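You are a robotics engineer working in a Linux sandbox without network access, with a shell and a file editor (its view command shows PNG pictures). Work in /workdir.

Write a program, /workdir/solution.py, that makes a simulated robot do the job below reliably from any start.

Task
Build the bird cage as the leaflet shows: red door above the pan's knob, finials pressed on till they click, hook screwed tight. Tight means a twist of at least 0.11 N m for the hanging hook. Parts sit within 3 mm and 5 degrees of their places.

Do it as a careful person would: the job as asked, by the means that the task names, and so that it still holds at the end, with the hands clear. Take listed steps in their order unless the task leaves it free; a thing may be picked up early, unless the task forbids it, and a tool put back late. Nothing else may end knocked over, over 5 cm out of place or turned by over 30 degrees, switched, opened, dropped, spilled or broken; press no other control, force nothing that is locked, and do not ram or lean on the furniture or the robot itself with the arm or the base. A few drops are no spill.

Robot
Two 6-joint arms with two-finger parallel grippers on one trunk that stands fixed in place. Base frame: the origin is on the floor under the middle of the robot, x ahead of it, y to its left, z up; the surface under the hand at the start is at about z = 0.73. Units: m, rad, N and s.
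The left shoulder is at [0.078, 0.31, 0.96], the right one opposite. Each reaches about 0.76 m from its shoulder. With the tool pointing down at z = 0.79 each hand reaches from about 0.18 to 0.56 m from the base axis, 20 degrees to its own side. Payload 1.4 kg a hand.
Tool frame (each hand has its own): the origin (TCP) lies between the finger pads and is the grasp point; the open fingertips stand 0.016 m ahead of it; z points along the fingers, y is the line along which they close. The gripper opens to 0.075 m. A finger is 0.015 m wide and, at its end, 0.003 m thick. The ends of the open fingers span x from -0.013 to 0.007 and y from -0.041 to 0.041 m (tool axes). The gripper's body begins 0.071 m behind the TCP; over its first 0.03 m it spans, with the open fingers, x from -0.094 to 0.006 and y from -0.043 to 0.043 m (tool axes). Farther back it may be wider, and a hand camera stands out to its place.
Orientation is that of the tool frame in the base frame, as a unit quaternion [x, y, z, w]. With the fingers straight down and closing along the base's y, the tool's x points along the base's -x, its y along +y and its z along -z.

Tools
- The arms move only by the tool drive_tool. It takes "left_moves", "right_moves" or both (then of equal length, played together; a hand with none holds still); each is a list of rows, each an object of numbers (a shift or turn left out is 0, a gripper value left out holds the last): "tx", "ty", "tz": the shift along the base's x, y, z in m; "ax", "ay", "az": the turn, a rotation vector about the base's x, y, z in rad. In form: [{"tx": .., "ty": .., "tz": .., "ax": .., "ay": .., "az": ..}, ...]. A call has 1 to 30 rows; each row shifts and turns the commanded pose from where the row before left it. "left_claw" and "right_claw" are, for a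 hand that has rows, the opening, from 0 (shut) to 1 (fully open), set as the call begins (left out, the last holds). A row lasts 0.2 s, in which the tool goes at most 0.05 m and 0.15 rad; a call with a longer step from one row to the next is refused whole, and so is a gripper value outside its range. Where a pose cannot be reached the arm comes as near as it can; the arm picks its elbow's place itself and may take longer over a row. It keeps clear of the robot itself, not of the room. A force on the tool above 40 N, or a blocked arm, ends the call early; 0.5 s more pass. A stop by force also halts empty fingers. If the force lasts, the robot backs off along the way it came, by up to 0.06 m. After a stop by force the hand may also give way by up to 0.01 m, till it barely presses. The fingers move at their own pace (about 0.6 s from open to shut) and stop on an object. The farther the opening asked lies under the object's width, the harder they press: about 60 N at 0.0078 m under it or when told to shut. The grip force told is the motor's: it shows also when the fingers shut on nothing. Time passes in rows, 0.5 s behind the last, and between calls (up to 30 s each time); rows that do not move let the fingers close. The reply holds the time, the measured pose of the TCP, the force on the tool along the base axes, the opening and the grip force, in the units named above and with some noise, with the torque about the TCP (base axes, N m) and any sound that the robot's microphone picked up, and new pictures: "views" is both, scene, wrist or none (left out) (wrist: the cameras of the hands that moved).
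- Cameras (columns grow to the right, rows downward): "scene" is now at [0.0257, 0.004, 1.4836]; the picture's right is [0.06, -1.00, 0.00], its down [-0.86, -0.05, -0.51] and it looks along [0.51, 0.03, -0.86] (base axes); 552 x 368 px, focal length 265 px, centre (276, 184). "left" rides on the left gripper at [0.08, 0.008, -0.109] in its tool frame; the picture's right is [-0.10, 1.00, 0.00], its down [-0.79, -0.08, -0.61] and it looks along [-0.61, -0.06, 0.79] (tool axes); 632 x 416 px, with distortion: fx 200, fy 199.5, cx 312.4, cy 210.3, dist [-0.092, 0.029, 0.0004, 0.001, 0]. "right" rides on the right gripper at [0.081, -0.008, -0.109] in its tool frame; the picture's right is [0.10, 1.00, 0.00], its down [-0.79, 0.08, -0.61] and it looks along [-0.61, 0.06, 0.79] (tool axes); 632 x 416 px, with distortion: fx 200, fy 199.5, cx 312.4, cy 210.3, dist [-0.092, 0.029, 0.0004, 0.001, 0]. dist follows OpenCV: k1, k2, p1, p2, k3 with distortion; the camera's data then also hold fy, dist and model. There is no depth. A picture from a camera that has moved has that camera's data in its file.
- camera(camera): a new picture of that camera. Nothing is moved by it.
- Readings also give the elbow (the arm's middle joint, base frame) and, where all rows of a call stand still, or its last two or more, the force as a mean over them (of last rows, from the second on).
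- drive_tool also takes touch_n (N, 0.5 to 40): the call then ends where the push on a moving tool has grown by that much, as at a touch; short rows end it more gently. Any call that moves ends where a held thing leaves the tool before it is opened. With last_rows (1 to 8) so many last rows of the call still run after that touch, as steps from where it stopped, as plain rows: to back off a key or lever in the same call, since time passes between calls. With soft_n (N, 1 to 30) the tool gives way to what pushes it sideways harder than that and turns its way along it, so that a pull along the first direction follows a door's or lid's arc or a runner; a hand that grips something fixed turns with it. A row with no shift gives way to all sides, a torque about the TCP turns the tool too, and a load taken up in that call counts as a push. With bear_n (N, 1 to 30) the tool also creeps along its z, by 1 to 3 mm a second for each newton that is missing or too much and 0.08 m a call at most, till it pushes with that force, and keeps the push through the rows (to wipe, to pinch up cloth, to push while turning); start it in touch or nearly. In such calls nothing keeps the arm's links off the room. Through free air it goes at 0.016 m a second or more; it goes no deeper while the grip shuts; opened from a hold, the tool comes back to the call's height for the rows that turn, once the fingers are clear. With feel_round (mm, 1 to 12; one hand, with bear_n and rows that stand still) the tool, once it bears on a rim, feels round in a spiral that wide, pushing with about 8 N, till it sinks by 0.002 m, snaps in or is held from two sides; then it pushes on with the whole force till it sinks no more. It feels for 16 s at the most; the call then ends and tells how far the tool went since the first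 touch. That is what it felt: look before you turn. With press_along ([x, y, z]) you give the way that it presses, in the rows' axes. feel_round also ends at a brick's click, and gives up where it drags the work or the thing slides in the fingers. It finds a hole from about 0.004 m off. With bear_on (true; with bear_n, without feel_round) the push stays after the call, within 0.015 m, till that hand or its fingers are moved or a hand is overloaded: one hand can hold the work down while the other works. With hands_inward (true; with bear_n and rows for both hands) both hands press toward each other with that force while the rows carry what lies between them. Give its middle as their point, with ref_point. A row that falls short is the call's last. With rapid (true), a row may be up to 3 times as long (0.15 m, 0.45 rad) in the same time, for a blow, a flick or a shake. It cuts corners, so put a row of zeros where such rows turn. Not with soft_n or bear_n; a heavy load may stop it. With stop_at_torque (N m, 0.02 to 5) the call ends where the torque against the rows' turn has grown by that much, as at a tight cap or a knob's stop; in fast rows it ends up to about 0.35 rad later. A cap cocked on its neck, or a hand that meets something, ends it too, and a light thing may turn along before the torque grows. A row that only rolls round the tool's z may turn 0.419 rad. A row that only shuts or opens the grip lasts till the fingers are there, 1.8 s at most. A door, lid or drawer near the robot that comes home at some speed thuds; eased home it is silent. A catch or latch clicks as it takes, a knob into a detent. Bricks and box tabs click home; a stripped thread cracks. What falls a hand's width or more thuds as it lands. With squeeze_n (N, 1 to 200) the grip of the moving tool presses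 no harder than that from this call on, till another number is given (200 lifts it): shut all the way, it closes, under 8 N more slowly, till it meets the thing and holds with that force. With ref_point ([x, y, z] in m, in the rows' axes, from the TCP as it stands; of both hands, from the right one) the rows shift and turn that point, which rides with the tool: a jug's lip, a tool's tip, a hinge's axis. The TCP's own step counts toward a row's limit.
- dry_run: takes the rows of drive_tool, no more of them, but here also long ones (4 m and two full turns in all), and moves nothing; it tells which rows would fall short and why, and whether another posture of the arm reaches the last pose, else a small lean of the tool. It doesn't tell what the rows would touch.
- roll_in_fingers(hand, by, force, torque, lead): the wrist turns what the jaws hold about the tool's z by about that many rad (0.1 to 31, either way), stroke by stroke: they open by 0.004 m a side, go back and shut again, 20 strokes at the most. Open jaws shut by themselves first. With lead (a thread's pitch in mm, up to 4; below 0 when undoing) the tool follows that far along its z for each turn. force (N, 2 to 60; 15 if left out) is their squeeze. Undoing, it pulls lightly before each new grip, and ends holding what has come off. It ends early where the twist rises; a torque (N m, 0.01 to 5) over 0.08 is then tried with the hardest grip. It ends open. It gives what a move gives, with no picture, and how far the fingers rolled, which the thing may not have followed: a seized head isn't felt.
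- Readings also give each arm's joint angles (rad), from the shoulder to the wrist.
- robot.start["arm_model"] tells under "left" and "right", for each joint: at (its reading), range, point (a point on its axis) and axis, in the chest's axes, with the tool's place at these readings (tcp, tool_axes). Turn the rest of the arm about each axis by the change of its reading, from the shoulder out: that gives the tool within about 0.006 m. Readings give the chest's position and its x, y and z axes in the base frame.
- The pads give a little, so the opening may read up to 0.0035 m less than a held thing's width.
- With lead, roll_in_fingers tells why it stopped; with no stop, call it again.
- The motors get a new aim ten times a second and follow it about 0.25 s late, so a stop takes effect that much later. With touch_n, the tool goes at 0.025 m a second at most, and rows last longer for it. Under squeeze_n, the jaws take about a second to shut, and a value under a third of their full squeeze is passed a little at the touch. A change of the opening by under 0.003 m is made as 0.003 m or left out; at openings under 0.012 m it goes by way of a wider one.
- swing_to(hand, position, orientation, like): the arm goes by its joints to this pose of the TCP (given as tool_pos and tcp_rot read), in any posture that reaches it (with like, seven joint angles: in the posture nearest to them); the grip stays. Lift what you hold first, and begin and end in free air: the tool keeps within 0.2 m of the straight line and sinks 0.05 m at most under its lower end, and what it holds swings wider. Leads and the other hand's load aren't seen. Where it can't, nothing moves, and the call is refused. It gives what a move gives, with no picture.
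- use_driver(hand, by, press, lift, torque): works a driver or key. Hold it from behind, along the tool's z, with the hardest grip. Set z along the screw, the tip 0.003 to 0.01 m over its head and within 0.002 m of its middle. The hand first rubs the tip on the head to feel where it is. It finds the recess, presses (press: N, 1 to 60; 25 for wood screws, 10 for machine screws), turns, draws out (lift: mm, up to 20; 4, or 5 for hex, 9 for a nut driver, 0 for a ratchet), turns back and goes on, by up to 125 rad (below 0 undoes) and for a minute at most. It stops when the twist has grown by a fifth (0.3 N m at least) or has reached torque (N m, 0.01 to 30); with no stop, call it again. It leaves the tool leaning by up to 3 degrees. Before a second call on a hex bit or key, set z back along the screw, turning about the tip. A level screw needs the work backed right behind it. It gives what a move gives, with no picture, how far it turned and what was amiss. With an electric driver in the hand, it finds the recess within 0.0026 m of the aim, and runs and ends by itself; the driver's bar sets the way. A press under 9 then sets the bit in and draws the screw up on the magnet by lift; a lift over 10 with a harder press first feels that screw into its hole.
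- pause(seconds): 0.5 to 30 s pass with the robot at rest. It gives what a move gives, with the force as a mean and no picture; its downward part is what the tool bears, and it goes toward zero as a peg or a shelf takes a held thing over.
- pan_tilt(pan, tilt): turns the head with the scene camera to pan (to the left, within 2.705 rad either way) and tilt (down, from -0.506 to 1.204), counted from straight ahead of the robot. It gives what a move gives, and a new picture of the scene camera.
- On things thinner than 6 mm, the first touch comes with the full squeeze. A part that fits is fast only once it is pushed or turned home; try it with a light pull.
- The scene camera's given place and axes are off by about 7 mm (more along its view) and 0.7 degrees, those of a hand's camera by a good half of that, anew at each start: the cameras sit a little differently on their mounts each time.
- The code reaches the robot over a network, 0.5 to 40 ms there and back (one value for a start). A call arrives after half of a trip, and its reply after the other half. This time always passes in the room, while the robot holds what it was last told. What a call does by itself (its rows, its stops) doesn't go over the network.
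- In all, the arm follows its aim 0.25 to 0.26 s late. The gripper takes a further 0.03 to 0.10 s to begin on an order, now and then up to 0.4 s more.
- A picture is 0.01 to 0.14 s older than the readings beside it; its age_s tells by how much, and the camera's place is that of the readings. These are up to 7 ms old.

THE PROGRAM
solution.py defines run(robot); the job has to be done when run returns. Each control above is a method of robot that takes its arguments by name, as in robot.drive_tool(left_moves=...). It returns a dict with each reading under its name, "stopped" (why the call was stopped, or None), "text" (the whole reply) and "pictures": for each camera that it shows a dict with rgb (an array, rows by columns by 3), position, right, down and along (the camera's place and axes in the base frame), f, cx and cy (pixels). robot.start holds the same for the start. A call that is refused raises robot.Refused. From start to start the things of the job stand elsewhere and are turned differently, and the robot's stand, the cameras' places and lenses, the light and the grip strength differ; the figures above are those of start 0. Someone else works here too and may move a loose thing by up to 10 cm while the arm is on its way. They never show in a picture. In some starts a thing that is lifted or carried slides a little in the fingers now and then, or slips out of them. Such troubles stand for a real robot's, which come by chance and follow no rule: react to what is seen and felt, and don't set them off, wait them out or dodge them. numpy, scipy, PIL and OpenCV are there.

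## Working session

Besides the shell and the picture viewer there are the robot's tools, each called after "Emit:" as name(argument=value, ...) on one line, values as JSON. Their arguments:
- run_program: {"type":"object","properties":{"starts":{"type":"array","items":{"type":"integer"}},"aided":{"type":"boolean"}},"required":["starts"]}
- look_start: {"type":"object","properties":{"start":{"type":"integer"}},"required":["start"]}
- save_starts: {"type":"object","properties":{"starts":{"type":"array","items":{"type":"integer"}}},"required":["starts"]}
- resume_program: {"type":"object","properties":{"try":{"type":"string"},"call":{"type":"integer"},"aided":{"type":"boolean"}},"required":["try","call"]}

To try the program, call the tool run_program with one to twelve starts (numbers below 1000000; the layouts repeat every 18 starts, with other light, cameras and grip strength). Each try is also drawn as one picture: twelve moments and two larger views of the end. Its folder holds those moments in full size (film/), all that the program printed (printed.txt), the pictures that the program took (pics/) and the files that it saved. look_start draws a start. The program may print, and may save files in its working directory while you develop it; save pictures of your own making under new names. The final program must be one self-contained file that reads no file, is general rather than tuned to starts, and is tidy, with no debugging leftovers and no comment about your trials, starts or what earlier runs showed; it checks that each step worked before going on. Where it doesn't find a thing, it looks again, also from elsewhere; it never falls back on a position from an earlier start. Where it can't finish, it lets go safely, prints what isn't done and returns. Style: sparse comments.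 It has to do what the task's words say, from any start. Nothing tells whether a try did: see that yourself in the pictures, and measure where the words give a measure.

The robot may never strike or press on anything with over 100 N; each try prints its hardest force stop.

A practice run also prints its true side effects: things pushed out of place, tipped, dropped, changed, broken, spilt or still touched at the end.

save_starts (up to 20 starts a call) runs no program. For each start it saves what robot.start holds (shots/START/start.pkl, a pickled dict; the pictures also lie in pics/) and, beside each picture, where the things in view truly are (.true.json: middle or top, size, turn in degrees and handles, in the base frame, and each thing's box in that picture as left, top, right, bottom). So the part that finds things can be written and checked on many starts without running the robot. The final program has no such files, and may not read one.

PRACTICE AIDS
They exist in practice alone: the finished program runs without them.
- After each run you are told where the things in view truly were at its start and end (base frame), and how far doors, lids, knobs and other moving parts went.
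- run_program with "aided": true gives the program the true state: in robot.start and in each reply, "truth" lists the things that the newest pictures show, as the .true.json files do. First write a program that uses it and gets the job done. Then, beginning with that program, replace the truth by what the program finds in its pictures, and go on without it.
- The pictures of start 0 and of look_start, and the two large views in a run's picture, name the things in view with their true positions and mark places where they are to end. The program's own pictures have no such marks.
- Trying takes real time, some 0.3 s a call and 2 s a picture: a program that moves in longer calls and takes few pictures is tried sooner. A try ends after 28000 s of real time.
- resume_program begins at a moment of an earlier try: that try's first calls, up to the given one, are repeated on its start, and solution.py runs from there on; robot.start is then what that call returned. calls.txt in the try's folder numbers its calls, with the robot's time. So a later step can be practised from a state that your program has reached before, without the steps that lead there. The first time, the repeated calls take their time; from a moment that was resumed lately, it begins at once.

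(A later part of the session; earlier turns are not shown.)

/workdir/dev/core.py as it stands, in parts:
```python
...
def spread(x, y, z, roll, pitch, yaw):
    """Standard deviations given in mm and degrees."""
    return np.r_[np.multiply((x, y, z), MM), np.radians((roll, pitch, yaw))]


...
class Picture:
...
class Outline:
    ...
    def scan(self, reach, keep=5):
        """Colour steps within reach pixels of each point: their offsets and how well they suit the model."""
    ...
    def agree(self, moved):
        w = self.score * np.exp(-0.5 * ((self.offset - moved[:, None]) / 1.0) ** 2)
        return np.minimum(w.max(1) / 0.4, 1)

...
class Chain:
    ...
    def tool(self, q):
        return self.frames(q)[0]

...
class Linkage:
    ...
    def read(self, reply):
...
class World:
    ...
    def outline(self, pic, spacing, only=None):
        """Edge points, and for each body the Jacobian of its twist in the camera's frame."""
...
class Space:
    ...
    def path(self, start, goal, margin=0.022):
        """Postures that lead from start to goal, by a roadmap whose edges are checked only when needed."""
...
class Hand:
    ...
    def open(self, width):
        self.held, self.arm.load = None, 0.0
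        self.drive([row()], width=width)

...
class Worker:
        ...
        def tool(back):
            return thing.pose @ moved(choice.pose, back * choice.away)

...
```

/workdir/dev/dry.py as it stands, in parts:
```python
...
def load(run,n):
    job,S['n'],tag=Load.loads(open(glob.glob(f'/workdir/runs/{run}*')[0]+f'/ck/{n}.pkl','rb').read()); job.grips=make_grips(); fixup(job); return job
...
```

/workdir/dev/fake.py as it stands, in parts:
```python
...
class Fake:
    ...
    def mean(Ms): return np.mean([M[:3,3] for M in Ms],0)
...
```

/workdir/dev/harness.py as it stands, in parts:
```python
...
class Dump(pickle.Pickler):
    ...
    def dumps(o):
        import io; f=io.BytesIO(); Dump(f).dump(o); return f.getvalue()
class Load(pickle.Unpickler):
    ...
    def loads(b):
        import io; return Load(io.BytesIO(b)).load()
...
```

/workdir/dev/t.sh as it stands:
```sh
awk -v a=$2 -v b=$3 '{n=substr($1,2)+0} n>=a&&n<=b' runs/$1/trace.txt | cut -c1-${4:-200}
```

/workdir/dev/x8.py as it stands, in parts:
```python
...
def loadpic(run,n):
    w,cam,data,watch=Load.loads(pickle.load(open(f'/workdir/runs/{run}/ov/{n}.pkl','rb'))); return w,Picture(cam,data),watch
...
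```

```bash
cd /workdir; cat src/i_grip.py; bash dev/t.sh 025_start68 0 52 150 | grep -v "drive_tool" | head -60
```

```text
# ---------------------------------------------------------------- ways to hold each part

CUP_SQUEEZE = 24


class Grips:
    """Tool poses in the frame of a part that is turned by 'rest'.

    Sizes in mm: the fingertips go one of the 'depths' below the spot between the pads."""

    def __init__(self, kind, spots, tilts, best_tilt, depths, width, lift, entry, gap=8, squeeze=200, flat=True, rest=rz(0)):
        self.width, self.opening = width * MM, (width + 2 * gap) * MM
        self.lift, self.entry, self.squeeze, self.flat = lift * MM, entry * MM, squeeze, flat
        balls, found = hand_balls(self.opening), []
        for spot, azimuths in spots:
            for azimuth, tilt, depth in product(azimuths, tilts, np.atleast_1d(depths)):
                s, c = np.sin(np.radians(tilt)), np.cos(np.radians(tilt))
                bite = (depth - 5.2 * abs(s)) / (c + 0.37 * abs(s))
                frame = at(*spot) @ pose(rest.T @ rz(azimuth))
                G = frame @ pose(ry(-tilt) @ DOWN) @ at(0.37 * bite - 1, 0, bite - 16)
                away = unit(rest[2] - G[:3, 2])
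                room = min((kind.distance(apply(G, balls[:, :3]) + d * away) - balls[:, 3]).min() for d in (0, 0.02, 0.04))
                if room > 0.0004 and (kind is not HOOK or kind.distance(apply(G, pad_points(self.width))).min() > 0):
                    found.append((G, frame, away, 0.003 * abs(tilt - best_tilt) + 0.01 * (np.max(depths) - depth) + 0.001 * np.hypot(*spot[:2])))
        self.poses, self.frames, self.aways, self.costs = (np.array(a) for a in zip(*found))


def make_grips():
    around, ends, square = range(0, 360, 15), (0, 180), (0, 90, 180, 270)
    panel = dict(tilts=(15, 25, 35, 45, 55, 65), best_tilt=35, depths=(15, 23), width=5.8, lift=36, entry=125.5, gap=9)
    grips = {
        BASE: Grips(BASE, [((90 * s, y, 43), (90, 270)) for s in SIGNS for y in (-40, 0, 40)] + [((0, 71 * s, 36), ends) for s in SIGNS],
                    (0, 15, 30, 45, 55), 30, 5, 25, 0, 0),
        PAN: Grips(PAN, [((x, -72.5, 13.4), ends) for x in (-45, -30, 30, 45)], (0, 10, 20, 30, 40, 50), 20, 8, 5.5, 45, 0, gap=7),
        GRATE: Grips(GRATE, [((40 * s, 0, 12.5), around) for s in SIGNS], (0, 15, 30, 45), 20, 5, 41.4, 45, 10.6, gap=7, flat=False),
        CUP: Grips(CUP, [((0, 0, 27), around)], (0, 15, 30, 45), 25, 12, 36, 45, 9, gap=7, squeeze=CUP_SQUEEZE, flat=False),
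        POST: Grips(POST, [((0, 0, z), square) for z in (130, 150)], (20, 30, 40, 50, 60), 45, 16, 21.4, 48, 31.5, gap=7),
        PERCH: Grips(PERCH, [((x, 0, 0), ends) for x in (-20, 0, 20)], (10, 15, 20, 30, 40), 15, 7.5, 9.8, 40, 52, gap=7),
        ROOF: Grips(ROOF, [((0, 0, 42), around)], (0, 15, 30, 45), 25, 8, 27.8, 45, 21.5, flat=False),
        FINIAL: Grips(FINIAL, [((0, 0, 10), around)], (10, 20, 30, 40, 50), 15, 5.5, 17.8, 35, 13.5, gap=7, flat=False),
        HOOK: Grips(HOOK, [((0, 0, 10.5), (0, 180, -15, 15, 165, 195, -30, 30, 150, 210))], (20, 30, 40, 0), 25, 6, 26, 35, 11, gap=10,
                    flat=False),
    }
    for kind in (SHORT, LONG, DOOR):
        stiles = [((s * (kind.high[0] / MM - 5), 0, 100), [90 + 90 * s]) for s in SIGNS]
        grips[kind] = Grips(kind, [((x, 0, 132), ends) for x in (-50, -36, -24, -12, 0, 12, 24, 36, 50)] + stiles, **panel)
    return grips


def grips_across(kind, roll):
    """Grips for a part that lies on its side, rolled so far about its axis."""
    if kind is PERCH:
        return Grips(kind, [((x, 0, 0), (0, 180)) for x in range(-75, 76, 25)], range(-30, 51, 10), 15, 3.3, 9.8, 40, 52, gap=7)
    heights, depth, width = {CUP: ([17], 8, 34.5), FINIAL: ([8], 5.5, 17.8), HOOK: ([9], 7, 26), POST: (range(50, 161, 25), 7, 21.4)}[kind]
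    return Grips(kind, [((0, 0, z), (0, 180)) for z in heights], range(-50, 51, 5), 0, depth, width, 45, 0,
                 squeeze=CUP_SQUEEZE if kind is CUP else 200, rest=ry(90) @ rz(roll))


class Choice:
    """One hand, one grip and one of the equivalent seats."""

    def __init__(self, hand, grips, index, seat, score):
        self.hand, self.grips, self.seat, self.score = hand, grips, seat, score
        self.pose, self.frame, self.away = grips.poses[index], grips.frames[index], grips.aways[index]

    @cached_property
    def balls(self):
        """Centres and radii of balls that cover the hand as it comes to the part."""
        balls = hand_balls(self.grips.opening)
        return np.concatenate([apply(moved(self.pose, d * self.away), balls[:, :3]) for d in (0, 0.025)]), np.tile(balls[:, 3], 2)

    def leaves_room(self, other):
        (P, r), (Q, s) = self.balls, other.balls
        return (cdist(P, Q) - r[:, None] - s - (0.02 + self.hand.world.berth) * (s > 0)).min() > 0.008

    def has_slid(self, thing):
        return (np.abs(untwist(thing.local @ self.pose)) > spread(5, 5, 5, 5, 5, 5)).any()

    def as_held(self, thing):
        """This grip alone, as the part now sits in it."""
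        grips, G = copy(self.grips), inv(thing.local) if self.has_slid(thing) else self.pose
        grips.poses, grips.frames, grips.aways, grips.costs = (np.array([a]) for a in (G, self.frame, self.away, 0))
        return grips


def choices(hand, thing, grips, sources, targets, push=0.0, enough=20):
    """Grips for carrying a part through some poses, the best first.

    'sources' are the poses of the part where it is taken, from its resting place on. 'targets' lists
    (seat, poses) in the same way for every place it may go to, from the final pose outward.
    A hand that holds the part already is left with its grip."""
    least_room, least_gap = 0.03, 0.0008
    if hand.held is thing and not sources:
        grips, least_room, least_gap = hand.choice.as_held(thing), 0, 1e-5

    def postures(poses):
        T = np.array([X @ grips.poses for X in poses])
        away = grips.aways @ poses[0][:3, :3].T
        return hand.arm.reach(np.r_[T, [moved(T[0], d * away) for d in (0.02, 0.05)]])

    skip = [t for t in hand.world.things if t.rides_on(thing)]
    space = Space(hand.world, hand.arm, grips.opening, skip, pad_points(grips.width), alone=True)
    taking = postures(sources) if sources else None
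    leaving = [postures(poses) for _, poses in targets]
    room = np.array([joint_room(np.r_[Q, Q[:1] + hand.arm.chain.torques(Q[:1], -push * UP) / STIFFNESS]).min(0) for Q in leaving])
    if sources:
        room = np.minimum(room, joint_room(taking).min(0))
    rough = np.where(room > least_room, np.minimum(room, 0.25) - grips.costs, -np.inf)
    found, gaps = [], {}
    for target, index in zip(*np.unravel_index(np.argsort(-rough, axis=None), rough.shape)):
        if len(found) >= enough or not np.isfinite(rough[target, index]):
            break
        if index not in gaps:
            gaps[index] = space.clearance(taking[:, index]).min() if sources else FAR
        if gaps[index] > least_gap:
            both = np.array([gaps[index], space.clearance(leaving[target][:, index]).min()])
            if both.min() > least_gap:
                score = rough[target, index] + 0.15 * np.log(np.minimum(both, 0.012) / 0.012).sum()
                found.append(Choice(hand, grips, index, targets[target][0], score))
    return sorted(found, key=lambda c: -c.score)


def choose(hands, *task, **options):
    return max((c for hand in hands for c in choices(hand, *task, **options)[:1]), key=lambda c: c.score, default=None)


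def choose_relay(firsts, seconds, thing):
    """One of the first grips, one of the second and a pose at which a part can change from the one to the other; or None."""
    places = np.array([pose(rz(yaw), (x, y, z - thing.kind.high[2])) for x in (0.3, 0.35, 0.4, 0.45, 0.5) for y in (-0.06, 0, 0.06)
                       for z in (0.9, 1.0, 1.06, 1.12) for yaw in range(0, 360, 15)])
    world, found = thing.world, []

    @cache
    def postures(c):
        Q = c.hand.arm.reach(np.array([moved(places @ c.pose, d * places[:, :3, :3] @ c.away) for d in (0, 0.025, 0.05)]))
        return Q, joint_room(Q).min(0)

    free = np.array([room_for(apply(X, thing.kind.points[::3]), world.things, thing) > 0.035 for X in places])
    pairs = sorted(product(firsts, seconds), key=lambda pair: -pair[0].score - pair[1].score)
    for a, b in islice((pair for pair in pairs if pair[0].leaves_room(pair[1])), 150):
        room = np.minimum(postures(a)[1], postures(b)[1]) * free
        score = np.minimum(room, 0.25) + a.score + b.score - 0.2 * places[:, 2, 3]
        found += [(score[k], a, b, k) for k in np.argsort(-score)[:60] if room[k] > 0.05]
    for _, a, b, k in sorted(found, key=lambda f: -f[0])[:3000]:
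        Qa, Qb, opening = postures(a)[0][:, k], postures(b)[0][:, k], a.grips.opening
        if Space(world, a.hand.arm, opening, [thing], NO_POINTS, alone=True).clearance(Qa[0])[0] > 0.035:
            taking = Space(world, b.hand.arm, opening, [thing], NO_POINTS, alone=True)
            if taking.clearance(Qb).min() > 0.03:
                taking.avoid(a.hand.arm, Qa[0], opening)
                if taking.clearance(Qb).min() > 0.008:
                    return a, b, places[k]
    return None
[3] pan_tilt r 0 {'pan': 0.0, 'tilt': 1.05} t 7.1 F [0.2, 0.6, -0.2] w 75.0
[3] see scene inn 0.7 0.18
[5] see left inn 5.1 2.11
[5] see left inn 0.4 0.05
[7] see right inn 6.1 4.61
[7] see right inn 0.6 0.04
[9] see left inn 11.9 0.66
[9] see left inn 0.7 0.06
[12] see right inn 11.3 0.81
[12] see right inn 0.5 0.08
[14] pan_tilt r 0 {'pan': 0.0, 'tilt': 1.05} t 37.2 F [1.0, -0.4, 0.3] w 75.0
[14] sure [('base', 0)] 96.91450567097627
[14] fit pan left 0.03 tilt 20 [ 30.  -72.5  13.4] 0.0
[16] see left inn 2.4 0.46 pan:0.83/216 [-0.3 -0.6 -0.1  0.   0.   0. ]
[16] expect pan 216 0.83
[18] see left inn 1.3 0.22 pan:0.82/203 [-0.3 -0.1 -0.1 -0.   0.   0. ]
[22] see left inn 0.5 0.01 pan:0.84/226 [-0.7  0.2 -0.6 -0.1  0.1 -0. ]
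[24] see left inn 0.5 0.33 pan:0.86/222 [-0.1  0.  -0.2 -0.   0.1  0. ] base:0.93/106 [ 0.  0. -0. -0.  0. -0.]
[24] expect base 106 0.93
[26] see left inn 0.4 0.06 pan:0.79/224 [-0.1  0.  -0.1 -0.   0.   0. ] base:0.92/117 [ 0.1  0.1 -0.   0.   0.  -0. ]
[26] nose [-74.2 -96.4   3.1  73.8 -96.9   2.4]
[28] see left inn 0.3 0.04 pan:0.80/223 [-0.  -0.  -0.1 -0.  -0.   0. ] base:0.90/119 [ 0.1  0.1 -0.   0.   0.  -0. ]
[28] nose [-74.  -93.7   1.8  74.  -93.8   1.8]
[30] see left inn 0.1 0.05 pan:0.82/223 [-0.  -0.  -0.1 -0.  -0.   0. ] base:0.91/124 [ 0.1  0.1 -0.   0.  -0.  -0. ]
[30] nose [-73.6 -89.8   1.4  74.4 -89.5   2. ]
[32] see left inn 0.1 0.04 pan:0.82/224 [-0.  -0.  -0.1 -0.  -0.  -0. ] base:0.91/128 [ 0.  0. -0.  0. -0. -0.]
[32] nose [-74.6 -87.7   0.5  73.4 -87.5   0.7]
[34] see left inn 0.4 0.07 pan:0.73/192 [-0. -0. -0. -0.  0.  0.] base:0.87/166 [ 0.  0. -0.  0. -0.  0.]
[34] pan off [ 0.8 -0.1  2.3  0.1 -0.2  0.1] lag 0.3 0.8725342889194627
[36] see left inn 0.4 0.07 pan:0.77/151 [-0. -0. -0. -0.  0.  0.] base:0.88/234 [ 0.1  0.  -0.   0.  -0.   0. ]
[36] pan off [ 1.2  0.2  1.4  0.  -0.1  0.1] lag -0.3 0.8783950127225348
[38] see left inn 0.7 0.10 pan:0.68/197 [-0. -0. -0. -0.  0.  0.] base:0.85/303 [ 0.1 -0.  -0.   0.  -0.   0. ]
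[38] pan off [ 1.1 -0.2  0.6  0.1  0.1  0.1] lag 0.3 0.8489279716183793
[40] see left inn 0.9 0.09 pan:0.78/199 [-0. -0. -0. -0.  0.  0.] base:0.91/322 [ 0.  -0.1 -0.   0.  -0.   0. ]
[40] pan off [ 1.9 -0.9  1.3  0.1  0.2  0.2] lag 0.8 0.9112642404808866
[44] see left inn 1.1 0.10 base:0.93/331 [-0.1 -0.  -0.   0.  -0.  -0. ] pan:0.80/185 [-0.9  0.7 -0.7 -0.   0.5  0.2]
[45] pan_tilt r 0 {'pan': 0.0, 'tilt': 1.05} t 78.1 F [0.1, 1.0, -0.2] w 75.0
[45] changed? rack 59 0.18
[45] find again rack scene 0.28 (array([595.6, 366.4, 730.1]), np.float64(-0.4867616623909121))
[47] see left inn 1.1 0.32 base:0.88/367 [ 0.2 -0.1 -0.   0.   0.   0. ] pan:0.70/290 [-0.2 -0.1 -0.2  0.1 -0.1  0.1]
[51] see left inn 0.4 0.09 base:0.86/337 [ 0.7  0.3 -0.   0.   0.  -0.1] pan:0.81/218 [ 0.5 -0.9 -0.1 -0.1  0.1  0.4]
[51] expect base 337 0.86
[51] pan off [ 0.5 -0.9 -0.1 -0.1  0.1  0.4] [0.5 0.5 0.3 0.2 0.2 0.2]
[52] pan_tilt r 0 {'pan': 0.0, 'tilt': 1.05} t 89.2 F [-0.2, 0.1, -0.7] w 75.0
[52] changed? rack 61 0.2
[52] find again rack scene 0.26 (array([594.7, 370.2, 730. ]), np.float64(-8.78588257870556))
[52] sure [('short panel', 0), ('short panel', 0)] 89.20686619055658
[52] work pose [   410.      10.     730.3 285000. ] 0.33 0.44 -2.05
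[52] fit grate right 0.11 tilt 15 [40.   0.  12.5] 45.0
  File "solution.py", line 9, in run
    exec(open('/workdir/dev/exp.py').read(),globals()); return experiment(job)
                                                               ~~~~~~~~~~^^^^^
  File "<string>", line 11, in experiment
  File "/workdir/dev/core.py", line 2747, in attempt
    return step()
  File "/workdir/dev/core.py", line 2383, in bring_base_near
    self.park(self.fetch(grate, self.targets(GRATE, SEATS[GRATE][0], wider.pose(other))).hand)
              ~~~~~~~~~~^^^^^^^^^^^^^^^^^^^^^^^^^^^^^^^^^^^^^^^^^^^^^^^^^^^^^^^^^^^^^^^^
  File "/workdir/dev/core.py", line 1880, in fetch
    self.pick_up(thing, self.first_grip(thing, targets, **options))
```

```bash
cd /workdir; cat src/c_view.py | sed -n 60,238p; cat dev/x8.py | head -40
```

```text
    def sample(self, uv, image=None):
        image = self.rgb if image is None else image
        flat = uv.reshape(-1, 2).astype(np.float32)
        n = len(flat)
        grid = np.zeros((n // 1024 + 1, 1024, 2), np.float32)
        grid.reshape(-1, 2)[:n] = flat
        out = cv2.remap(image, grid, None, cv2.INTER_LINEAR, borderMode=cv2.BORDER_REPLICATE)
        return out.reshape((-1,) + image.shape[2:])[:n].reshape(uv.shape[:-1] + image.shape[2:])


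def tones(rgb):
    c = np.log(np.maximum(rgb, 0) + 0.04)
    return np.stack([c[..., 0] - c[..., 1], c[..., 1] - c[..., 2], np.log(np.maximum(rgb.mean(-1), 0) + 0.04)], -1)


def likeness(tone, stuff):
    """0 to 1: how well a colour suits a material."""
    t = COLOUR_TABLE[stuff]
    d2 = (((tone - t[..., :3]) / t[..., 3:]) ** 2).sum(-1)
    return 1 / (1 + (d2 / 7) ** 2)


def cast(xy, bodies):
    """First hit of each ray (x, y, 1) on bodies [(mesh, pose in the camera)]: depth, body, material, normal."""
    n = len(xy)
    depth, body, stuff, normal = np.full(n, 9.0), np.full(n, -1), np.zeros(n, int), np.zeros((n, 3))
    rays = np.c_[xy, np.ones(n)]
    for k, (mesh, M) in enumerate(bodies):
        c = apply(M, mesh.corners)
        if c[:, 2].max() < 0.005:
            continue
        near = np.arange(n)
        if c[:, 2].min() > 0.005:
            c = c[:, :2] / c[:, 2:]
            near = np.flatnonzero(((xy >= c.min(0)) & (xy <= c.max(0))).all(1))
        if not len(near):
            continue
        N = mesh.normals @ M[:3, :3].T
        Q = apply(M, mesh.quads)
        d = (N * Q[:, 0]).sum(1)
        front = np.flatnonzero(d < 0)
        if not len(front):
            continue
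        walls = np.cross(np.roll(Q[front], -1, 1), Q[front]).transpose(1, 2, 0).astype(np.float32)
        for part in np.array_split(near, len(near) * len(front) // 400000 + 1):
            r = rays[part].astype(np.float32)
            hit = r @ walls[0] >= 0
            for w in walls[1:]:
                hit &= r @ w >= 0
            i, f = np.nonzero(hit)
            i, f = part[i], front[f]
            t = d[f] / np.minimum((rays[i] * N[f]).sum(1), -1e-9)
            order = np.argsort(-t)
            order = order[t[order] < depth[i[order]]]
            i, f = i[order], f[order]
            depth[i], body[i], stuff[i], normal[i] = t[order], k, mesh.stuff[f], N[f]
    return depth, body, stuff, normal


class Outline:
    """Points along the visible edges of some bodies, and what the picture shows across each."""

    def __init__(self, pic, bodies, wanted, spacing=3.0):
        found = [self.sample_edges(pic, k, *bodies[k], spacing) for k in wanted]
        body, edge, along, P, D = (np.concatenate(a) for a in zip(*found))
        xy = P[:, :2] / P[:, 2:]
        tangent = unit(D[:, :2] - xy * D[:, 2:])
        across = tangent[:, ::-1] * (1, -1) / pic.f[0]
        n = len(P)
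        steps = (-0.15, 0.15, -1.8, 1.8)
        depth, owner, stuff, normal = (a.reshape((4, n) + a.shape[1:]) for a in
                                       cast(np.concatenate([xy + s * across for s in steps]), bodies))
        slack = 0.0004 + 0.008 * P[:, 2]
        own = (np.abs(depth[:2] - P[:, 2]) < slack) & (owner[:2] == body)
        shown = own.any(0) & (depth[:2].min(0) > P[:, 2] - slack)
        crease = (normal[0] * normal[1]).sum(1) < 0.8
        self.step = (stuff[0] != stuff[1])
        real = self.step | crease | (np.abs(depth[0] - depth[1]) > 0.004)
        alone = (stuff[0] == stuff[2]) & (stuff[1] == stuff[3])
        for a, b in ((0, 2), (1, 3)):
            alone &= self.step | ((normal[a] * normal[b]).sum(1) > 0.8)
        keep = shown & real & alone
        self.pic, self.step, self.usable = pic, self.step[keep], keep[keep]
        self.body, self.edge, self.along, self.P = body[keep], edge[keep], along[keep], P[keep]
        self.stuff = stuff[:2, keep]
        xy, tangent = xy[keep], tangent[keep]
        self.uv = pic.bend(xy)
        self.tangent = unit(pic.bend(xy + 1e-4 * tangent) - self.uv)
        self.normal = self.tangent[:, ::-1] * (1, -1)
        # pixels across the edge per metre that the point moves in the camera's frame
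        g = np.stack([((pic.project(self.P + 1e-5 * e) - self.uv) * self.normal).sum(1) for e in np.eye(3)], 1) / 1e-5
        self.gain = np.c_[g, np.cross(self.P, g)]

    @staticmethod
    def sample_edges(pic, k, mesh, M, spacing):
        eye = inv(M)[:3, 3]
        facing = ((eye - mesh.edges[:, :1]) * mesh.normals[mesh.sides]).sum(2) > 0
        index = np.flatnonzero(np.where(mesh.sharp, facing.any(1), facing[:, 0] != facing[:, 1]))
        E = apply(M, mesh.edges[index])
        far = np.linalg.norm(E, axis=2)
        angle = np.linalg.norm(E[:, 0] / far[:, :1] - E[:, 1] / far[:, 1:], axis=1)
        count = np.floor(angle * pic.f[0] / spacing + (index * 0.618) % 1).astype(int)
        row = np.repeat(np.arange(len(index)), count)
        s = (np.arange(len(row)) - np.repeat(np.cumsum(count) - count, count) + 0.5) / count[row]
        t = s * far[row, 0] / (s * far[row, 0] + (1 - s) * far[row, 1])
        D = E[row, 1] - E[row, 0]
        P = E[row, 0] + t[:, None] * D
        ok = (P[:, 2] > 0.015) & pic.inside(pic.project(P), 4)
        return np.full(ok.sum(), k), index[row][ok], t[ok], P[ok], D[ok]

    def scan(self, reach, keep=5):
        """Colour steps within reach pixels of each point: their offsets and how well they suit the model."""
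        s = np.arange(-2 * int(reach + 4), 2 * int(reach + 4) + 1) / 2
        line = self.uv[:, None] + s[:, None] * self.normal[:, None]
        colour = sum(self.pic.sample(line + t * self.tangent[:, None]) for t in (-1.2, 0, 1.2)) / 3
        slope = gaussian_filter1d(colour, 1.5, axis=1, order=1) * 2
        grey = slope.mean(2)
        power = np.sqrt(grey ** 2 + 4 * ((slope - grey[..., None]) ** 2).mean(2))
        mid, left, right = power[:, 5:-5], power[:, 4:-6], power[:, 6:-4]
        tone = tones(gaussian_filter1d(colour, 1.0, axis=1))
        before, after = tone[:, 1:-9], tone[:, 9:-1]
        a, b = self.stuff[0][:, None], self.stuff[1][:, None]
        fit = likeness(before, a) * likeness(after, b)
        for side, other, stuff, beyond in ((before, after, a, b), (after, before, b, a)):
            fit *= np.where(beyond == ANY, 1 - 0.8 * np.minimum(likeness(other, stuff) / likeness(side, stuff), 1), 1)
        contrast = mid / (colour[:, 5:-5].mean(2) + 0.25)
        score = fit * contrast ** 2 / (contrast ** 2 + 0.035 ** 2) * ((mid > left) & (mid >= right))
        score *= self.pic.inside(line[:, 5:-5]) & self.usable[:, None]
        offset = s[5:-5] + 0.25 * (right - left) / np.maximum(2 * mid - left - right, 1e-6)
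        best = np.argsort(-score, 1)[:, :keep]
        self.score = np.take_along_axis(score, best, 1)
        self.offset = np.where(self.score > 0, np.take_along_axis(offset, best, 1), 99)

    def pull(self, moved, sigma):
        """Soft matches for points that have moved by so many pixels: target offsets and weights."""
        sigma = np.broadcast_to(sigma, moved.shape)[:, None]
        w = self.score * np.exp(-0.5 * ((self.offset - moved[:, None]) / sigma) ** 2)
        total = w.sum(1)
        return (w * self.offset).sum(1) / np.maximum(total, 1e-9), total / (total + 0.15)

    def merit(self, moved, sigma):
        w = self.score * np.exp(-0.5 * ((self.offset - moved[..., None]) / sigma) ** 2)
        return np.log1p(w.max(-1) / 0.15)

    def agree(self, moved):
        w = self.score * np.exp(-0.5 * ((self.offset - moved[:, None]) / 1.0) ** 2)
        return np.minimum(w.max(1) / 0.4, 1)

    def settle(self, A, z, sigmas, noise=2.0):
        """Robust fit of whitened unknowns z, which move the points by A z pixels."""
        for sigma in sigmas:
            target, w = self.pull(A @ z, sigma)
            w = w / (noise * max(sigma, 1)) ** 2
            z = np.linalg.solve((A.T * w) @ A + np.eye(len(z)), (A.T * w) @ target)
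        return z

    def search(self, A, tries=4000):
        """Like settle, but from the best of many guesses drawn from the prior."""
        pick = np.random.default_rng(0).permutation(len(A))[:400]
        _, size, modes = np.linalg.svd(A[pick], full_matrices=False)
        spread = size / np.sqrt(len(pick))
        modes = modes[:max(1, min(8, (spread > 0.7).sum()))]
        sigma = float(np.clip(spread[0] / 5, 1.2, 3.5))
        grid = np.arange(-70, 71, dtype=float)
        table = self.merit(grid[:, None] + np.zeros(len(A)), sigma).T[pick].astype(np.float32)
        rng, B = np.random.default_rng(1), A[pick] @ modes.T
        Z = rng.normal(size=(tries, len(modes))) * 1.2
        Z[0] = 0
        for jitter in (0.35, 0.15, 0):
            cell = np.clip(np.rint(Z @ B.T).astype(int) + 70, 0, 140)
            value = table[np.arange(len(pick)), cell].sum(1) * 0.15 - 0.5 * (Z ** 2).sum(1)
            Z = Z[np.argsort(-value)[:60]]
            if jitter:
                Z = np.r_[Z, np.repeat(Z, 25, 0) + rng.normal(size=(25 * len(Z), len(modes))) * jitter]
        starts = [np.zeros(A.shape[1])] + [z @ modes for z in Z[:1]] + [z @ modes for z in Z[5::12]]
        ends = [self.settle(A, z, (sigma, sigma, 2, 1.5, 1.2)) for z in starts]
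        weight = 0.15 * len(pick) / len(A)
        return max(ends, key=lambda z: self.merit(A @ z, 1.2).sum() * weight - 0.5 * z @ z)
import sys; sys.path.insert(0,'/workdir/dev')
from dry import *
def loadpic(run,n):
    w,cam,data,watch=Load.loads(pickle.load(open(f'/workdir/runs/{run}/ov/{n}.pkl','rb'))); return w,Picture(cam,data),watch
def tint(w,pic,thing):
    mesh=thing.kind.mesh; view=inv(w.camera_pose(pic))
    marks=mesh.quads[np.isin(mesh.stuff,(RED,WOOD))]
    if not len(marks): return 0,0
    P=apply(view@thing.pose,marks.reshape(-1,3)); xy=P[:,:2]/np.maximum(P[:,2:],.01); low,high=np.clip((xy.min(0),xy.max(0)),-1.6,1.6)
    xy=np.stack(np.meshgrid(*(np.arange(a,b,1.5/pic.f[0]) for a,b in zip(low,high))),-1).reshape(-1,2)
    _,body,stuff,_=cast(xy,w.bodies(pic)); uv=pic.bend(xy); k=(body==w.things.index(thing))&np.isin(stuff,(RED,WOOD))&pic.inside(uv)
    if not k.any(): return 0,0
    l=likeness(tones(pic.sample(uv[k])),stuff[k]); return k.sum(),l.mean()
if __name__=='__main__':
  for run in sys.argv[1].split():
    print(run)
    for f in sorted(int(os.path.basename(f)[:-4]) for f in glob.glob(f'/workdir/runs/{run}/ov/*.pkl')):
        w,pic,watch=loadpic(run,f)
        if not(f<23 or any(t.kind is RACK for t in watch)): continue
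        L=[t for t in w.of_kind(LONG,DOOR) if not t.seated]
        if not L: continue
        _see=harness._see; _see(w,pic,watch); out=[]
        for t in L:
            for u in L: u.kind=LONG
            t.kind=DOOR; out.append('%4d %.2f'%tint(w,pic,t))
        for t in w.of_kind(SHORT):
            if t.seated: continue
            a=tint(w,pic,t); t.local=t.local@at(0,0,0,180); out.append('   %4d %.2f/%4d %.2f'%(a+tint(w,pic,t))); t.local=t.local@at(0,0,0,180)
        print(f,pic.camera,*out)
```

```bash
cd /workdir; python3 - <<'E'
import cv2,numpy as np
ims=[cv2.imread(f'runs/025_start68/ov/{n}.jpg') for n in (7,12,55,68)]
print(ims[0].shape)
out=[im[150:620,340:980] for im in ims]
cv2.imwrite('v/a.png',np.vstack([np.hstack(out[:2]),np.hstack(out[2:])]))
E
```

```text
(832, 1264, 3)
```

View /workdir/v/a.png

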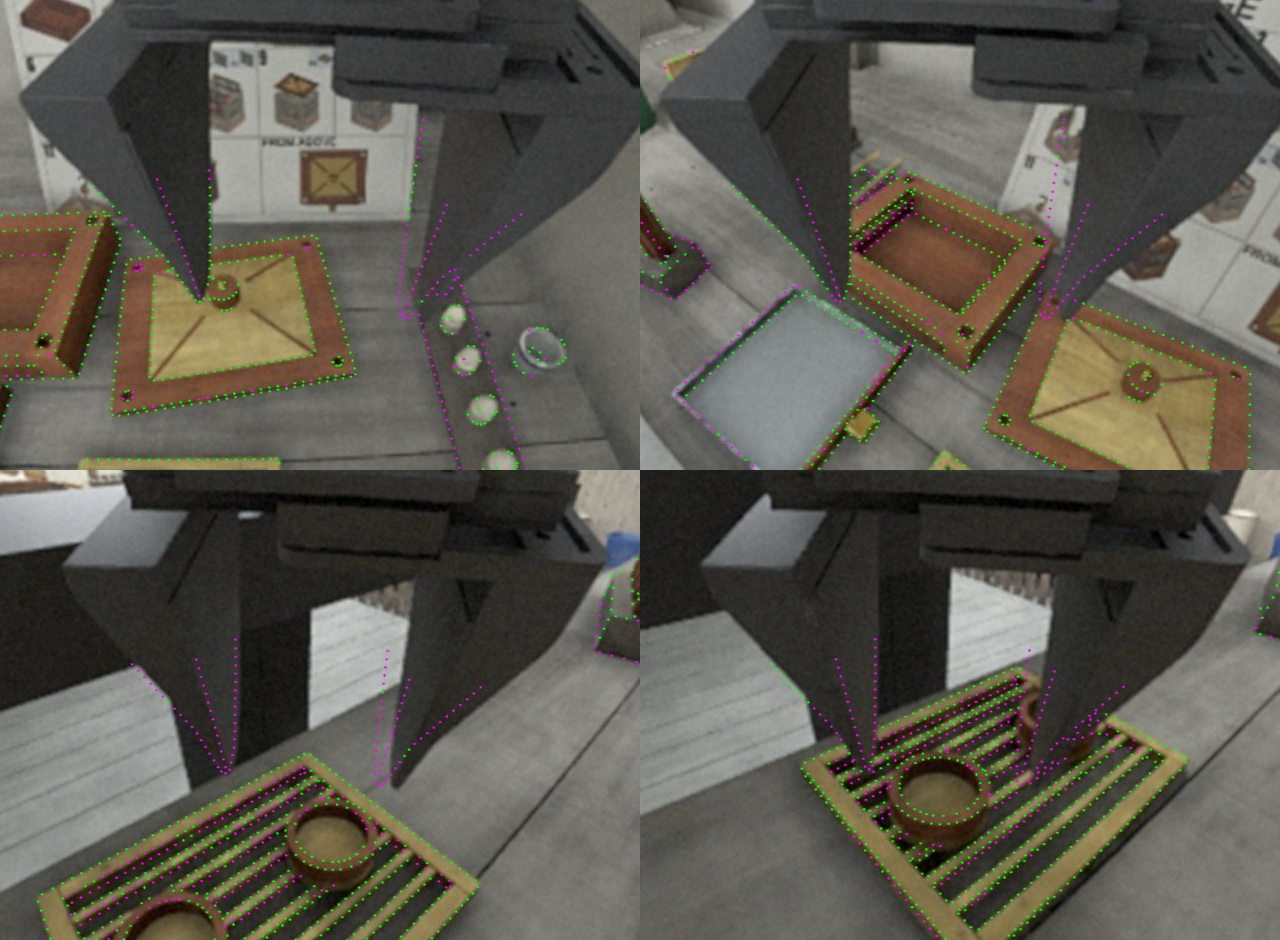

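```bash
cd /workdir; sed -n 1,60p src/c_view.py; cat dev/harness.py; ls runs/025_start68 runs/025_start68/pics | head -40
```

```text
# ---------------------------------------------------------------- pictures

# log(R/G), log(G/B), log brightness against the table: means, then spreads
COLOURS = {
    WOOD: (0.62, 0.36, -0.35, 0.16, 0.16, 0.60),
    CANE: (0.12, 0.66, 0.30, 0.09, 0.20, 0.60),
    BRASS: (0.20, 1.15, 0.00, 0.12, 0.50, 0.60),
    IVORY: (0.01, 0.10, 0.55, 0.05, 0.08, 0.35),
    CHINA: (-0.01, -0.03, 0.35, 0.05, 0.08, 0.40),
    STEEL: (-0.07, -0.08, 0.15, 0.06, 0.08, 0.55),
    SLATE: (0.02, 0.02, -0.60, 0.07, 0.08, 0.50),
    BLACK: (-0.02, -0.05, -1.00, 0.08, 0.10, 0.45),
    RED: (1.30, 0.05, -0.45, 0.40, 0.25, 0.50),
    BLUE: (-0.15, -0.45, -0.40, 0.15, 0.25, 0.45),
    BEECH: (0.14, 0.28, 0.00, 0.06, 0.08, 0.55),
}
COLOUR_TABLE = np.array([(0, 0, 0, 9, 9, 9)] + [COLOURS[s] for s in sorted(COLOURS)], np.float32)


class Picture:
    def __init__(self, camera, data):
        self.camera = camera
        self.f = np.array([data['f'], data.get('fy', data['f'])], float)
        self.c = np.array([data['cx'], data['cy']]) - 0.5
        self.dist = np.asarray(data.get('dist', np.zeros(5)), float)
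        axes = np.c_[data['right'], data['down'], data['along']]
        self.read = pose(Rotation.from_matrix(axes).as_matrix(), data['position'])
        rgb = data['rgb'].astype(np.float32)
        self.size = np.array(rgb.shape[1::-1])
        self.rgb = rgb / self.table_grey(rgb)

    @staticmethod
    def table_grey(rgb):
        px = cv2.blur(rgb, (5, 5))[::4, ::4].reshape(-1, 3) + 1
        tone = np.log(px[:, :2] / px[:, 1:])
        lit = (px.mean(1) > 60) & (px.max(1) < 235)
        centre = np.zeros(2)
        for reach in (0.25, 0.12, 0.08):
            grey = lit & (np.abs(tone - centre).max(1) < reach)
            if grey.sum() < 50:
                return np.full(3, 110, np.float32)
            centre = np.median(tone[grey], 0)
        return (np.exp([centre[0], 0, -centre[1]]) * np.median(px[grey, 1])).astype(np.float32)

    def bend(self, xy):
        k1, k2, p1, p2, k3 = self.dist
        x, y = xy[..., 0], xy[..., 1]
        r2 = x * x + y * y
        g = 1 + r2 * (k1 + r2 * (k2 + r2 * k3))
        return np.stack([x * g + 2 * p1 * x * y + p2 * (r2 + 2 * x * x),
                         y * g + p1 * (r2 + 2 * y * y) + 2 * p2 * x * y], -1) * self.f + self.c

    def project(self, P):
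        return self.bend(np.clip(P[..., :2] / np.maximum(P[..., 2:], 1e-4), -3, 3))

    def inside(self, uv, margin=2):
        return ((uv >= margin) & (uv <= self.size - 1 - margin)).all(-1)

"""Development wrapper: tracing, overlays, checkpoints."""
import sys,pickle,time,os,traceback,re
sys.path.insert(0,'/workdir/dev')
import core
from core import *
np.set_printoptions(suppress=True,linewidth=200,precision=1)
S=dict(n=0,pic=0,t0=time.time(),job=None,time=0)
def log(*a):
    with open('trace.txt','a') as f: print(f"[{S['n']}]",*a,file=f)
core.log=log
def mmdeg(v): return np.r_[v[:3]*1000,np.degrees(v[3:])]
core.mmdeg=mmdeg
def overlay(w,pic):
    raw=pic.raw; im=cv2.resize(raw[:,:,::-1],None,fx=2,fy=2,interpolation=cv2.INTER_CUBIC)
    im=(255*(im/255.)**0.8).astype(np.uint8); o=w.outline(pic,4)
    if len(o.uv):
        o.scan(4); a=o.agree(np.zeros(len(o.uv)))
        for uv,g in zip(o.uv,a): cv2.circle(im,tuple(np.round(((uv+.5)*2-.5)*8).astype(int)),5,(0,255,0) if g>.5 else (255,0,255),-1,cv2.LINE_AA,3)
    return im if pic.camera=='scene' else im[::-1,::-1]
_pi=Picture.__init__
def pi(self,camera,data): _pi(self,camera,data); self.raw=data['rgb']; self.data={k:v for k,v in data.items()}
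Picture.__init__=pi
_see=World.see
def see(self,pic,watch=()):
    before={t:t.local for t in self.things}; cam=self.camera_pose(pic)
    os.makedirs('ov',exist_ok=True)
    if S.get('keep'): pickle.dump((Dump.dumps((self,pic.camera,pic.data,watch))),open(f"ov/{S['n']}.pkl",'wb'))
    r=_see(self,pic,watch)
    e=mmdeg(untwist(inv(cam)@self.camera_pose(pic)))
    log('see',pic.camera,'inn %.1f %.2f'%(np.linalg.norm(e[:3]),np.linalg.norm(e[3:])),*[f"{t.kind.name}:{t.fit:.2f}/{t.points} {mmdeg(untwist(inv(before[t])@t.local))}" for t in watch])
    cv2.imwrite(f"ov/{S['n']}.jpg",overlay(self,pic),[1,88]); return r
World.see=see
_call=Rig.call
def call(self,name,**k):
    S['n']+=1; r=_call(self,name,**k); S['time']=r.get('time_s',S['time'])
    if 'truth' in r: S['truth']=r['truth']
    if name!='camera':
        h='left' if 'left_moves' in k or k.get('hand')=='left' else 'right'
        extra=[l for l in r['text'].split('\n') if not re.match(r'(time_s|left_|right_|chest|head pan|(left|right) joints allow)',l)]
        log(name,h[0],len(k.get(h+'_moves',())),{a:(round(b,2) if isinstance(b,float) else b) for a,b in k.items() if 'moves' not in a and a!='views'} or '','t',S['time'],'F',r.get(h+'_force'),'w %.1f'%(1000*r.get(h+'_gripper_width',0)),*extra)
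    return r
Rig.call=call
KINDS={k:v for k,v in vars(core).items() if isinstance(v,Kind)}
class Dump(pickle.Pickler):
    def persistent_id(self,o):
        if isinstance(o,Kind):
            for k,v in KINDS.items():
                if v is o: return k
        if isinstance(o,(Picture,)) or (S['job'] is not None and o is S['job'].rig.robot): return 'none'
    @staticmethod
    def dumps(o):
        import io; f=io.BytesIO(); Dump(f).dump(o); return f.getvalue()
class Load(pickle.Unpickler):
    def persistent_load(self,p): return KINDS.get(p)
    @staticmethod
    def loads(b):
        import io; return Load(io.BytesIO(b)).load()
def checkpoint(job,tag):
    os.makedirs('ck',exist_ok=True); rep=job.rig.reply; job.rig.reply=None; pat=job.patterns; job.patterns={}
    open(f"ck/{S['n']}.pkl",'wb').write(Dump.dumps((job,S['n'],tag))); job.rig.reply=rep; job.patterns=pat
    log('== checkpoint',tag,'real %.0f'%(time.time()-S['t0']))
core.checkpoint=checkpoint
def truth_of(job):
    out=[]
    for t in (S.get('truth') or {}).get('things',[]) if isinstance(S.get('truth'),dict) else (S.get('truth') or []):
        out.append('%s %s %s'%(t['name'],np.round(np.array(t['centre'])*1000).astype(int).tolist(),t.get('size')))
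    return out
_fa=Worker.find_again
def fa(self,thing,pic,near):
    r=_fa(self,thing,pic,near)
    if pic.camera=='scene': log('truth',[l for l in truth_of(self) if thing.kind.name.split()[-1] in l])
    return r
Worker.find_again=fa
def fixup(job):
    job.world.berth=0
    for h in job.hands.values():
        if not hasattr(h,'goal'): h.goal,h.lead=h.arm.q.copy(),h.command-h.arm.q
        if not hasattr(h,'strain'): h.strain=np.zeros(6)
        if not hasattr(h,'held'): h.held=h.choice=None; h.grip_width=0
    for t in job.world.things:
        if not hasattr(t,'sought'): t.sought=False
        if not hasattr(t,'home'): t.home=None; t.astray=False
        if not getattr(t,'votes',None):
            t.votes,t.turned={},0
            if t.kind in (BASE,SHORT,LONG,DOOR): t.votes={f:10.*(f==(t.kind,0)) for f in ([(BASE, 0), (BASE, 180)] if t.kind is BASE else [(SHORT, 0), (SHORT, 180), (LONG, 0), (DOOR, 0)])}
    if os.path.exists('/workdir/dev/fix.py'): exec(open('/workdir/dev/fix.py').read())
def begin(robot,resume=None):
    S['keep']=True
    if resume and robot.start.get('time_s',1)>0:
        job,S['n'],tag=Load.loads(open('/workdir/runs/%s/ck/%d.pkl'%resume,'rb').read()); job.rig.robot=robot; job.grips=make_grips(); fixup(job)
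    else: job=Job(robot)
    S['job']=job; return job
runs/025_start68:
calls.txt
ck
film
film.png
ov
pics
printed.txt
solution.py
trace.txt

runs/025_start68/pics:
000_left.json
000_left.png
000_right.json
000_right.png
000_scene.json
000_scene.png
004_scene.json
004_scene.png
007_left.json
007_left.png
009_right.json
009_right.png
012_left.json
012_left.png
016_right.json
016_right.png
018_scene.json
018_scene.png
020_left.json
020_left.png
023_left.json
023_left.png
027_left.json
027_left.png
030_left.json
030_left.png
032_left.json
032_left.png
```

```bash
cd /workdir; cat > dev/x19.py <<'E'
from x8 import *
import json
from PIL import Image
def calib(w0,pics):
    w=Load.loads(Dump.dumps(w0)); w.things=[]
    pic=copy(pics[0]); pic.rgb=np.mean([p.rgb for p in pics],0)
    harness._see(w,pic); o=w.outline(pic,3); o.scan(4)
    return w.cameras[pic.camera].local, o.agree(np.zeros(len(o.uv)))[o.usable].mean()
for run in sorted(sum((glob.glob('/workdir/runs/%s_*'%a) for a in sys.argv[1].split()),[])):
    run=os.path.basename(run); fs=sorted(int(os.path.basename(f)[:-4]) for f in glob.glob(f'/workdir/runs/{run}/ov/*.pkl'))
    if not fs or fs[0]>5: continue
    wl=loadpic(run,fs[-1])[0]
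    for side,ns in (('left',(5,9)),('right',(7,12))):
        try: (w0,p1,_),(w1,p2,_)=[loadpic(run,n) for n in ns]
        except Exception as e: continue
        d=json.load(open(f'/workdir/runs/{run}/pics/000_{side}.json')); d=dict(p1.data,rgb=np.array(Image.open(f'/workdir/runs/{run}/pics/000_{side}.png').convert('RGB')))
        p0=Picture(side,d); final=wl.cameras[side].local
        def tip(M): return '%5.1f'%(1000*np.linalg.norm((M@inv(final)@np.array([0,0,.01,1]))[:3]-(0,0,.01)))
        out=[tip(w0.cameras[side].local),'|',tip(w1.cameras[side].local),'|']
        for ps in ([p0],[p1],[p2],[p1,p0,p2]):
            M,a=calib(w0,ps); out+=[tip(M),'(%.2f)'%a]
        print(run,side[0],*out,flush=True)
E
export OMP_NUM_THREADS=1; python3 dev/x19.py "024 025"
```

```text
024_start48 l   0.5 |   0.5 |   0.5 (0.80)   0.6 (0.77)   0.4 (0.92)   0.5 (0.94)
024_start48 r   0.6 |   0.6 |   0.6 (0.84)   0.7 (0.86)   0.6 (0.85)   0.6 (0.93)
024_start49 l   0.4 |   0.4 |   0.5 (0.86)   0.3 (0.91)   0.3 (0.91)   0.4 (0.97)
024_start49 r   0.4 |   0.6 |   0.6 (0.88)   0.5 (0.80)   0.5 (0.89)   0.5 (0.95)
024_start50 l   1.2 |   0.9 |   1.0 (0.87)   1.0 (0.85)   0.9 (0.94)   0.9 (0.98)
024_start50 r   0.3 |   0.6 |   0.3 (0.84)   0.6 (0.73)   0.5 (0.81)   0.4 (0.90)
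024_start51 l   4.9 |   4.9 |   4.9 (0.19)   5.1 (0.17)   4.7 (0.31)   5.0 (0.25)
024_start51 r   1.0 |   0.7 |   0.8 (0.79)   0.7 (0.91)   0.8 (0.74)   0.7 (0.92)
024_start52 l   1.5 |   1.5 |   1.5 (0.82)   1.5 (0.92)   1.5 (0.95)   1.4 (0.97)
024_start52 r   0.7 |   1.1 |   1.0 (0.91)   0.9 (0.92)   1.0 (0.76)   0.9 (0.94)
024_start53 l   1.4 |   1.2 |   1.4 (0.89)   1.2 (0.95)   1.3 (0.94)   1.2 (0.98)
024_start53 r   0.2 |   0.4 |   0.3 (0.86)   0.3 (0.87)   0.3 (0.89)   0.3 (0.97)
024_start55 l   1.7 |   1.6 |   1.7 (0.81)   1.8 (0.94)   1.6 (0.96)   1.6 (0.99)
024_start55 r   0.4 |   0.4 |   0.3 (0.77)   0.4 (0.78)   0.4 (0.86)   0.3 (0.91)
024_start56 l   1.5 |   1.1 |   1.2 (0.77)   1.2 (0.81)   1.2 (0.83)   1.1 (0.91)
024_start56 r   1.9 |   1.3 |   1.5 (0.94)   1.5 (0.85)   1.5 (0.91)   1.4 (0.99)
024_start57 l   1.7 |   1.2 |   1.5 (0.75)   1.5 (0.93)   1.4 (0.90)   1.4 (0.97)
024_start57 r   0.5 |   0.5 |   0.6 (0.88)   0.5 (0.82)   0.6 (0.88)   0.6 (0.97)
024_start58 l   0.5 |   0.4 |   0.5 (0.84)   0.4 (0.82)   0.5 (0.90)   0.3 (0.97)
024_start58 r   1.1 |   0.8 |   0.9 (0.77)   0.9 (0.75)   0.9 (0.78)   0.9 (0.85)
024_start59 l   1.1 |   1.2 |   1.2 (0.89)   1.2 (0.93)   1.2 (0.91)   1.2 (0.99)
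024_start59 r   1.1 |   1.0 |   1.0 (0.89)   1.1 (0.87)   1.1 (0.92)   1.0 (0.95)
025_start60 l   1.9 |   1.5 |   1.6 (0.79)   1.6 (0.79)   1.5 (0.90)   1.4 (0.95)
025_start60 r   0.6 |   0.3 |   0.3 (0.89)   0.3 (0.86)   0.2 (0.76)   0.2 (0.96)
025_start61 l   0.6 |   1.0 |   0.9 (0.94)   0.8 (0.94)   1.0 (0.92)   0.9 (0.99)
025_start61 r   0.6 |   0.2 |   0.3 (0.82)   0.2 (0.85)   0.2 (0.92)   0.2 (0.95)
025_start62 l   0.9 |   0.3 |   0.5 (0.69)   0.6 (0.84)   0.5 (0.94)   0.4 (0.92)
025_start62 r   0.2 |   0.3 |   0.2 (0.94)   0.2 (0.93)   0.3 (0.78)   0.2 (0.95)
025_start63 l   0.9 |   1.2 |   1.2 (0.76)   1.2 (0.89)   1.0 (0.92)   1.2 (0.95)
025_start63 r   0.5 |   0.4 |   0.4 (0.88)   0.4 (0.89)   0.5 (0.83)   0.4 (0.96)
025_start64 l   1.1 |   1.1 |   1.3 (0.85)   1.0 (0.81)   1.3 (0.79)   1.1 (0.90)
025_start64 r   5.2 |   3.6 |   5.6 (0.29)   4.6 (0.27)   4.4 (0.30)   5.5 (0.30)
025_start65 l   2.5 |   2.2 |   2.2 (0.86)   2.3 (0.81)   2.2 (0.94)   2.1 (0.95)
025_start65 r   1.2 |   1.2 |   1.1 (0.83)   1.2 (0.82)   1.2 (0.91)   1.1 (0.91)
025_start66 l   0.9 |   0.6 |   0.8 (0.85)   0.8 (0.89)   0.6 (0.94)   0.6 (0.96)
025_start66 r   1.0 |   0.7 |   0.8 (0.80)   0.8 (0.83)   0.8 (0.82)   0.7 (0.89)
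025_start67 l   0.9 |   1.0 |   1.2 (0.82)   1.0 (0.84)   1.1 (0.87)   1.1 (0.93)
025_start67 r   1.2 |   0.9 |   0.8 (0.90)   1.0 (0.74)   0.9 (0.85)   0.8 (0.95)
025_start68 l   0.6 |   0.8 |   0.9 (0.78)   0.9 (0.79)   0.8 (0.90)   0.9 (0.96)
025_start68 r   1.0 |   1.3 |   1.1 (0.43)   1.5 (0.50)   0.9 (0.45)   1.2 (0.52)
025_start69 l   0.3 |   0.4 |   0.6 (0.76)   0.3 (0.79)   0.5 (0.79)   0.4 (0.84)
025_start69 r   0.4 |   0.4 |   0.5 (0.90)   0.4 (0.92)   0.5 (0.76)   0.5 (0.98)
025_start70 l   1.7 |   1.6 |   1.6 (0.84)   1.5 (0.84)   1.6 (0.90)   1.5 (0.96)
025_start70 r   0.8 |   0.9 |   0.7 (0.94)   0.8 (0.95)   0.8 (0.74)   0.8 (0.96)
025_start71 l   1.4 |   1.2 |   1.3 (0.84)   1.3 (0.90)   1.3 (0.90)   1.3 (0.95)
025_start71 r   0.6 |   0.5 |   0.5 (0.78)   0.6 (0.73)   0.4 (0.83)   0.5 (0.90)
```

```bash
cd /workdir; python3 - <<'E'
s=open('dev/x19.py').read()
s=s.replace("w.things=[]\n","w.things=[]; side=pics[0].camera; arm=w.arms[side]\n    w.put(w.cameras[side],arm,inv(arm.chain.tool(arm.q))@pics[0].read,spread(2.5,2.5,4.2,.4,.4,.4))\n")
s=s.replace("out=[tip(w0.cameras[side].local)","out=[tip(inv(w0.arms[side].chain.tool(w0.arms[side].q))@p1.read),tip(w0.cameras[side].local)")
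s=s.replace("for ps in ([p0],[p1],[p2],[p1,p0,p2]):","p0.read=p2.read=p1.read\n        for ps in ([p0],[p1],[p2],[p1,p0,p2]):")
open('dev/x19.py','w').write(s)
E
export OMP_NUM_THREADS=1; python3 dev/x19.py "02? 01?" > /tmp/x19.txt; wc -l /tmp/x19.txt; awk '{bad=0; for(i=1;i<=NF;i++) if ($i ~ /^\(0\.[0-6]/) bad=1; if (bad) print}' /tmp/x19.txt; sort -k3 -n -r /tmp/x19.txt | head -5
```

```text
90 /tmp/x19.txt
023_start38 l   8.8   0.5 |   0.8 |   0.9 (0.69)   0.6 (0.89)   1.0 (0.90)   0.7 (0.92)
023_start39 l   8.9   6.0 |   6.1 |  12.2 (0.25)   1.7 (0.80)   1.6 (0.84)   1.7 (0.93)
023_start44 l   5.4   0.7 |   0.9 |   1.0 (0.64)   0.6 (0.84)   0.9 (0.94)   1.0 (0.90)
025_start62 l   8.9   0.9 |   0.3 |   0.6 (0.68)   0.9 (0.83)   0.7 (0.93)   0.5 (0.91)
022_start21 r  12.5   1.8 |   1.3 |   2.2 (0.94)   1.8 (0.90)   2.0 (0.91)   1.9 (0.99)
019_start21 r  11.7   1.2 |   0.7 |   1.5 (0.94)   1.2 (0.90)   1.2 (0.89)   1.2 (0.99)
021_start21 r  11.1   0.6 |   0.1 |   1.0 (0.94)   0.6 (0.91)   0.7 (0.91)   0.7 (0.99)
024_start56 r   9.9   1.9 |   1.3 |   1.5 (0.94)   1.7 (0.85)   1.7 (0.91)   1.6 (0.99)
022_start20 r   9.9   1.8 |   1.2 |   1.7 (0.80)   1.6 (0.79)   1.5 (0.82)   1.5 (0.91)
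```

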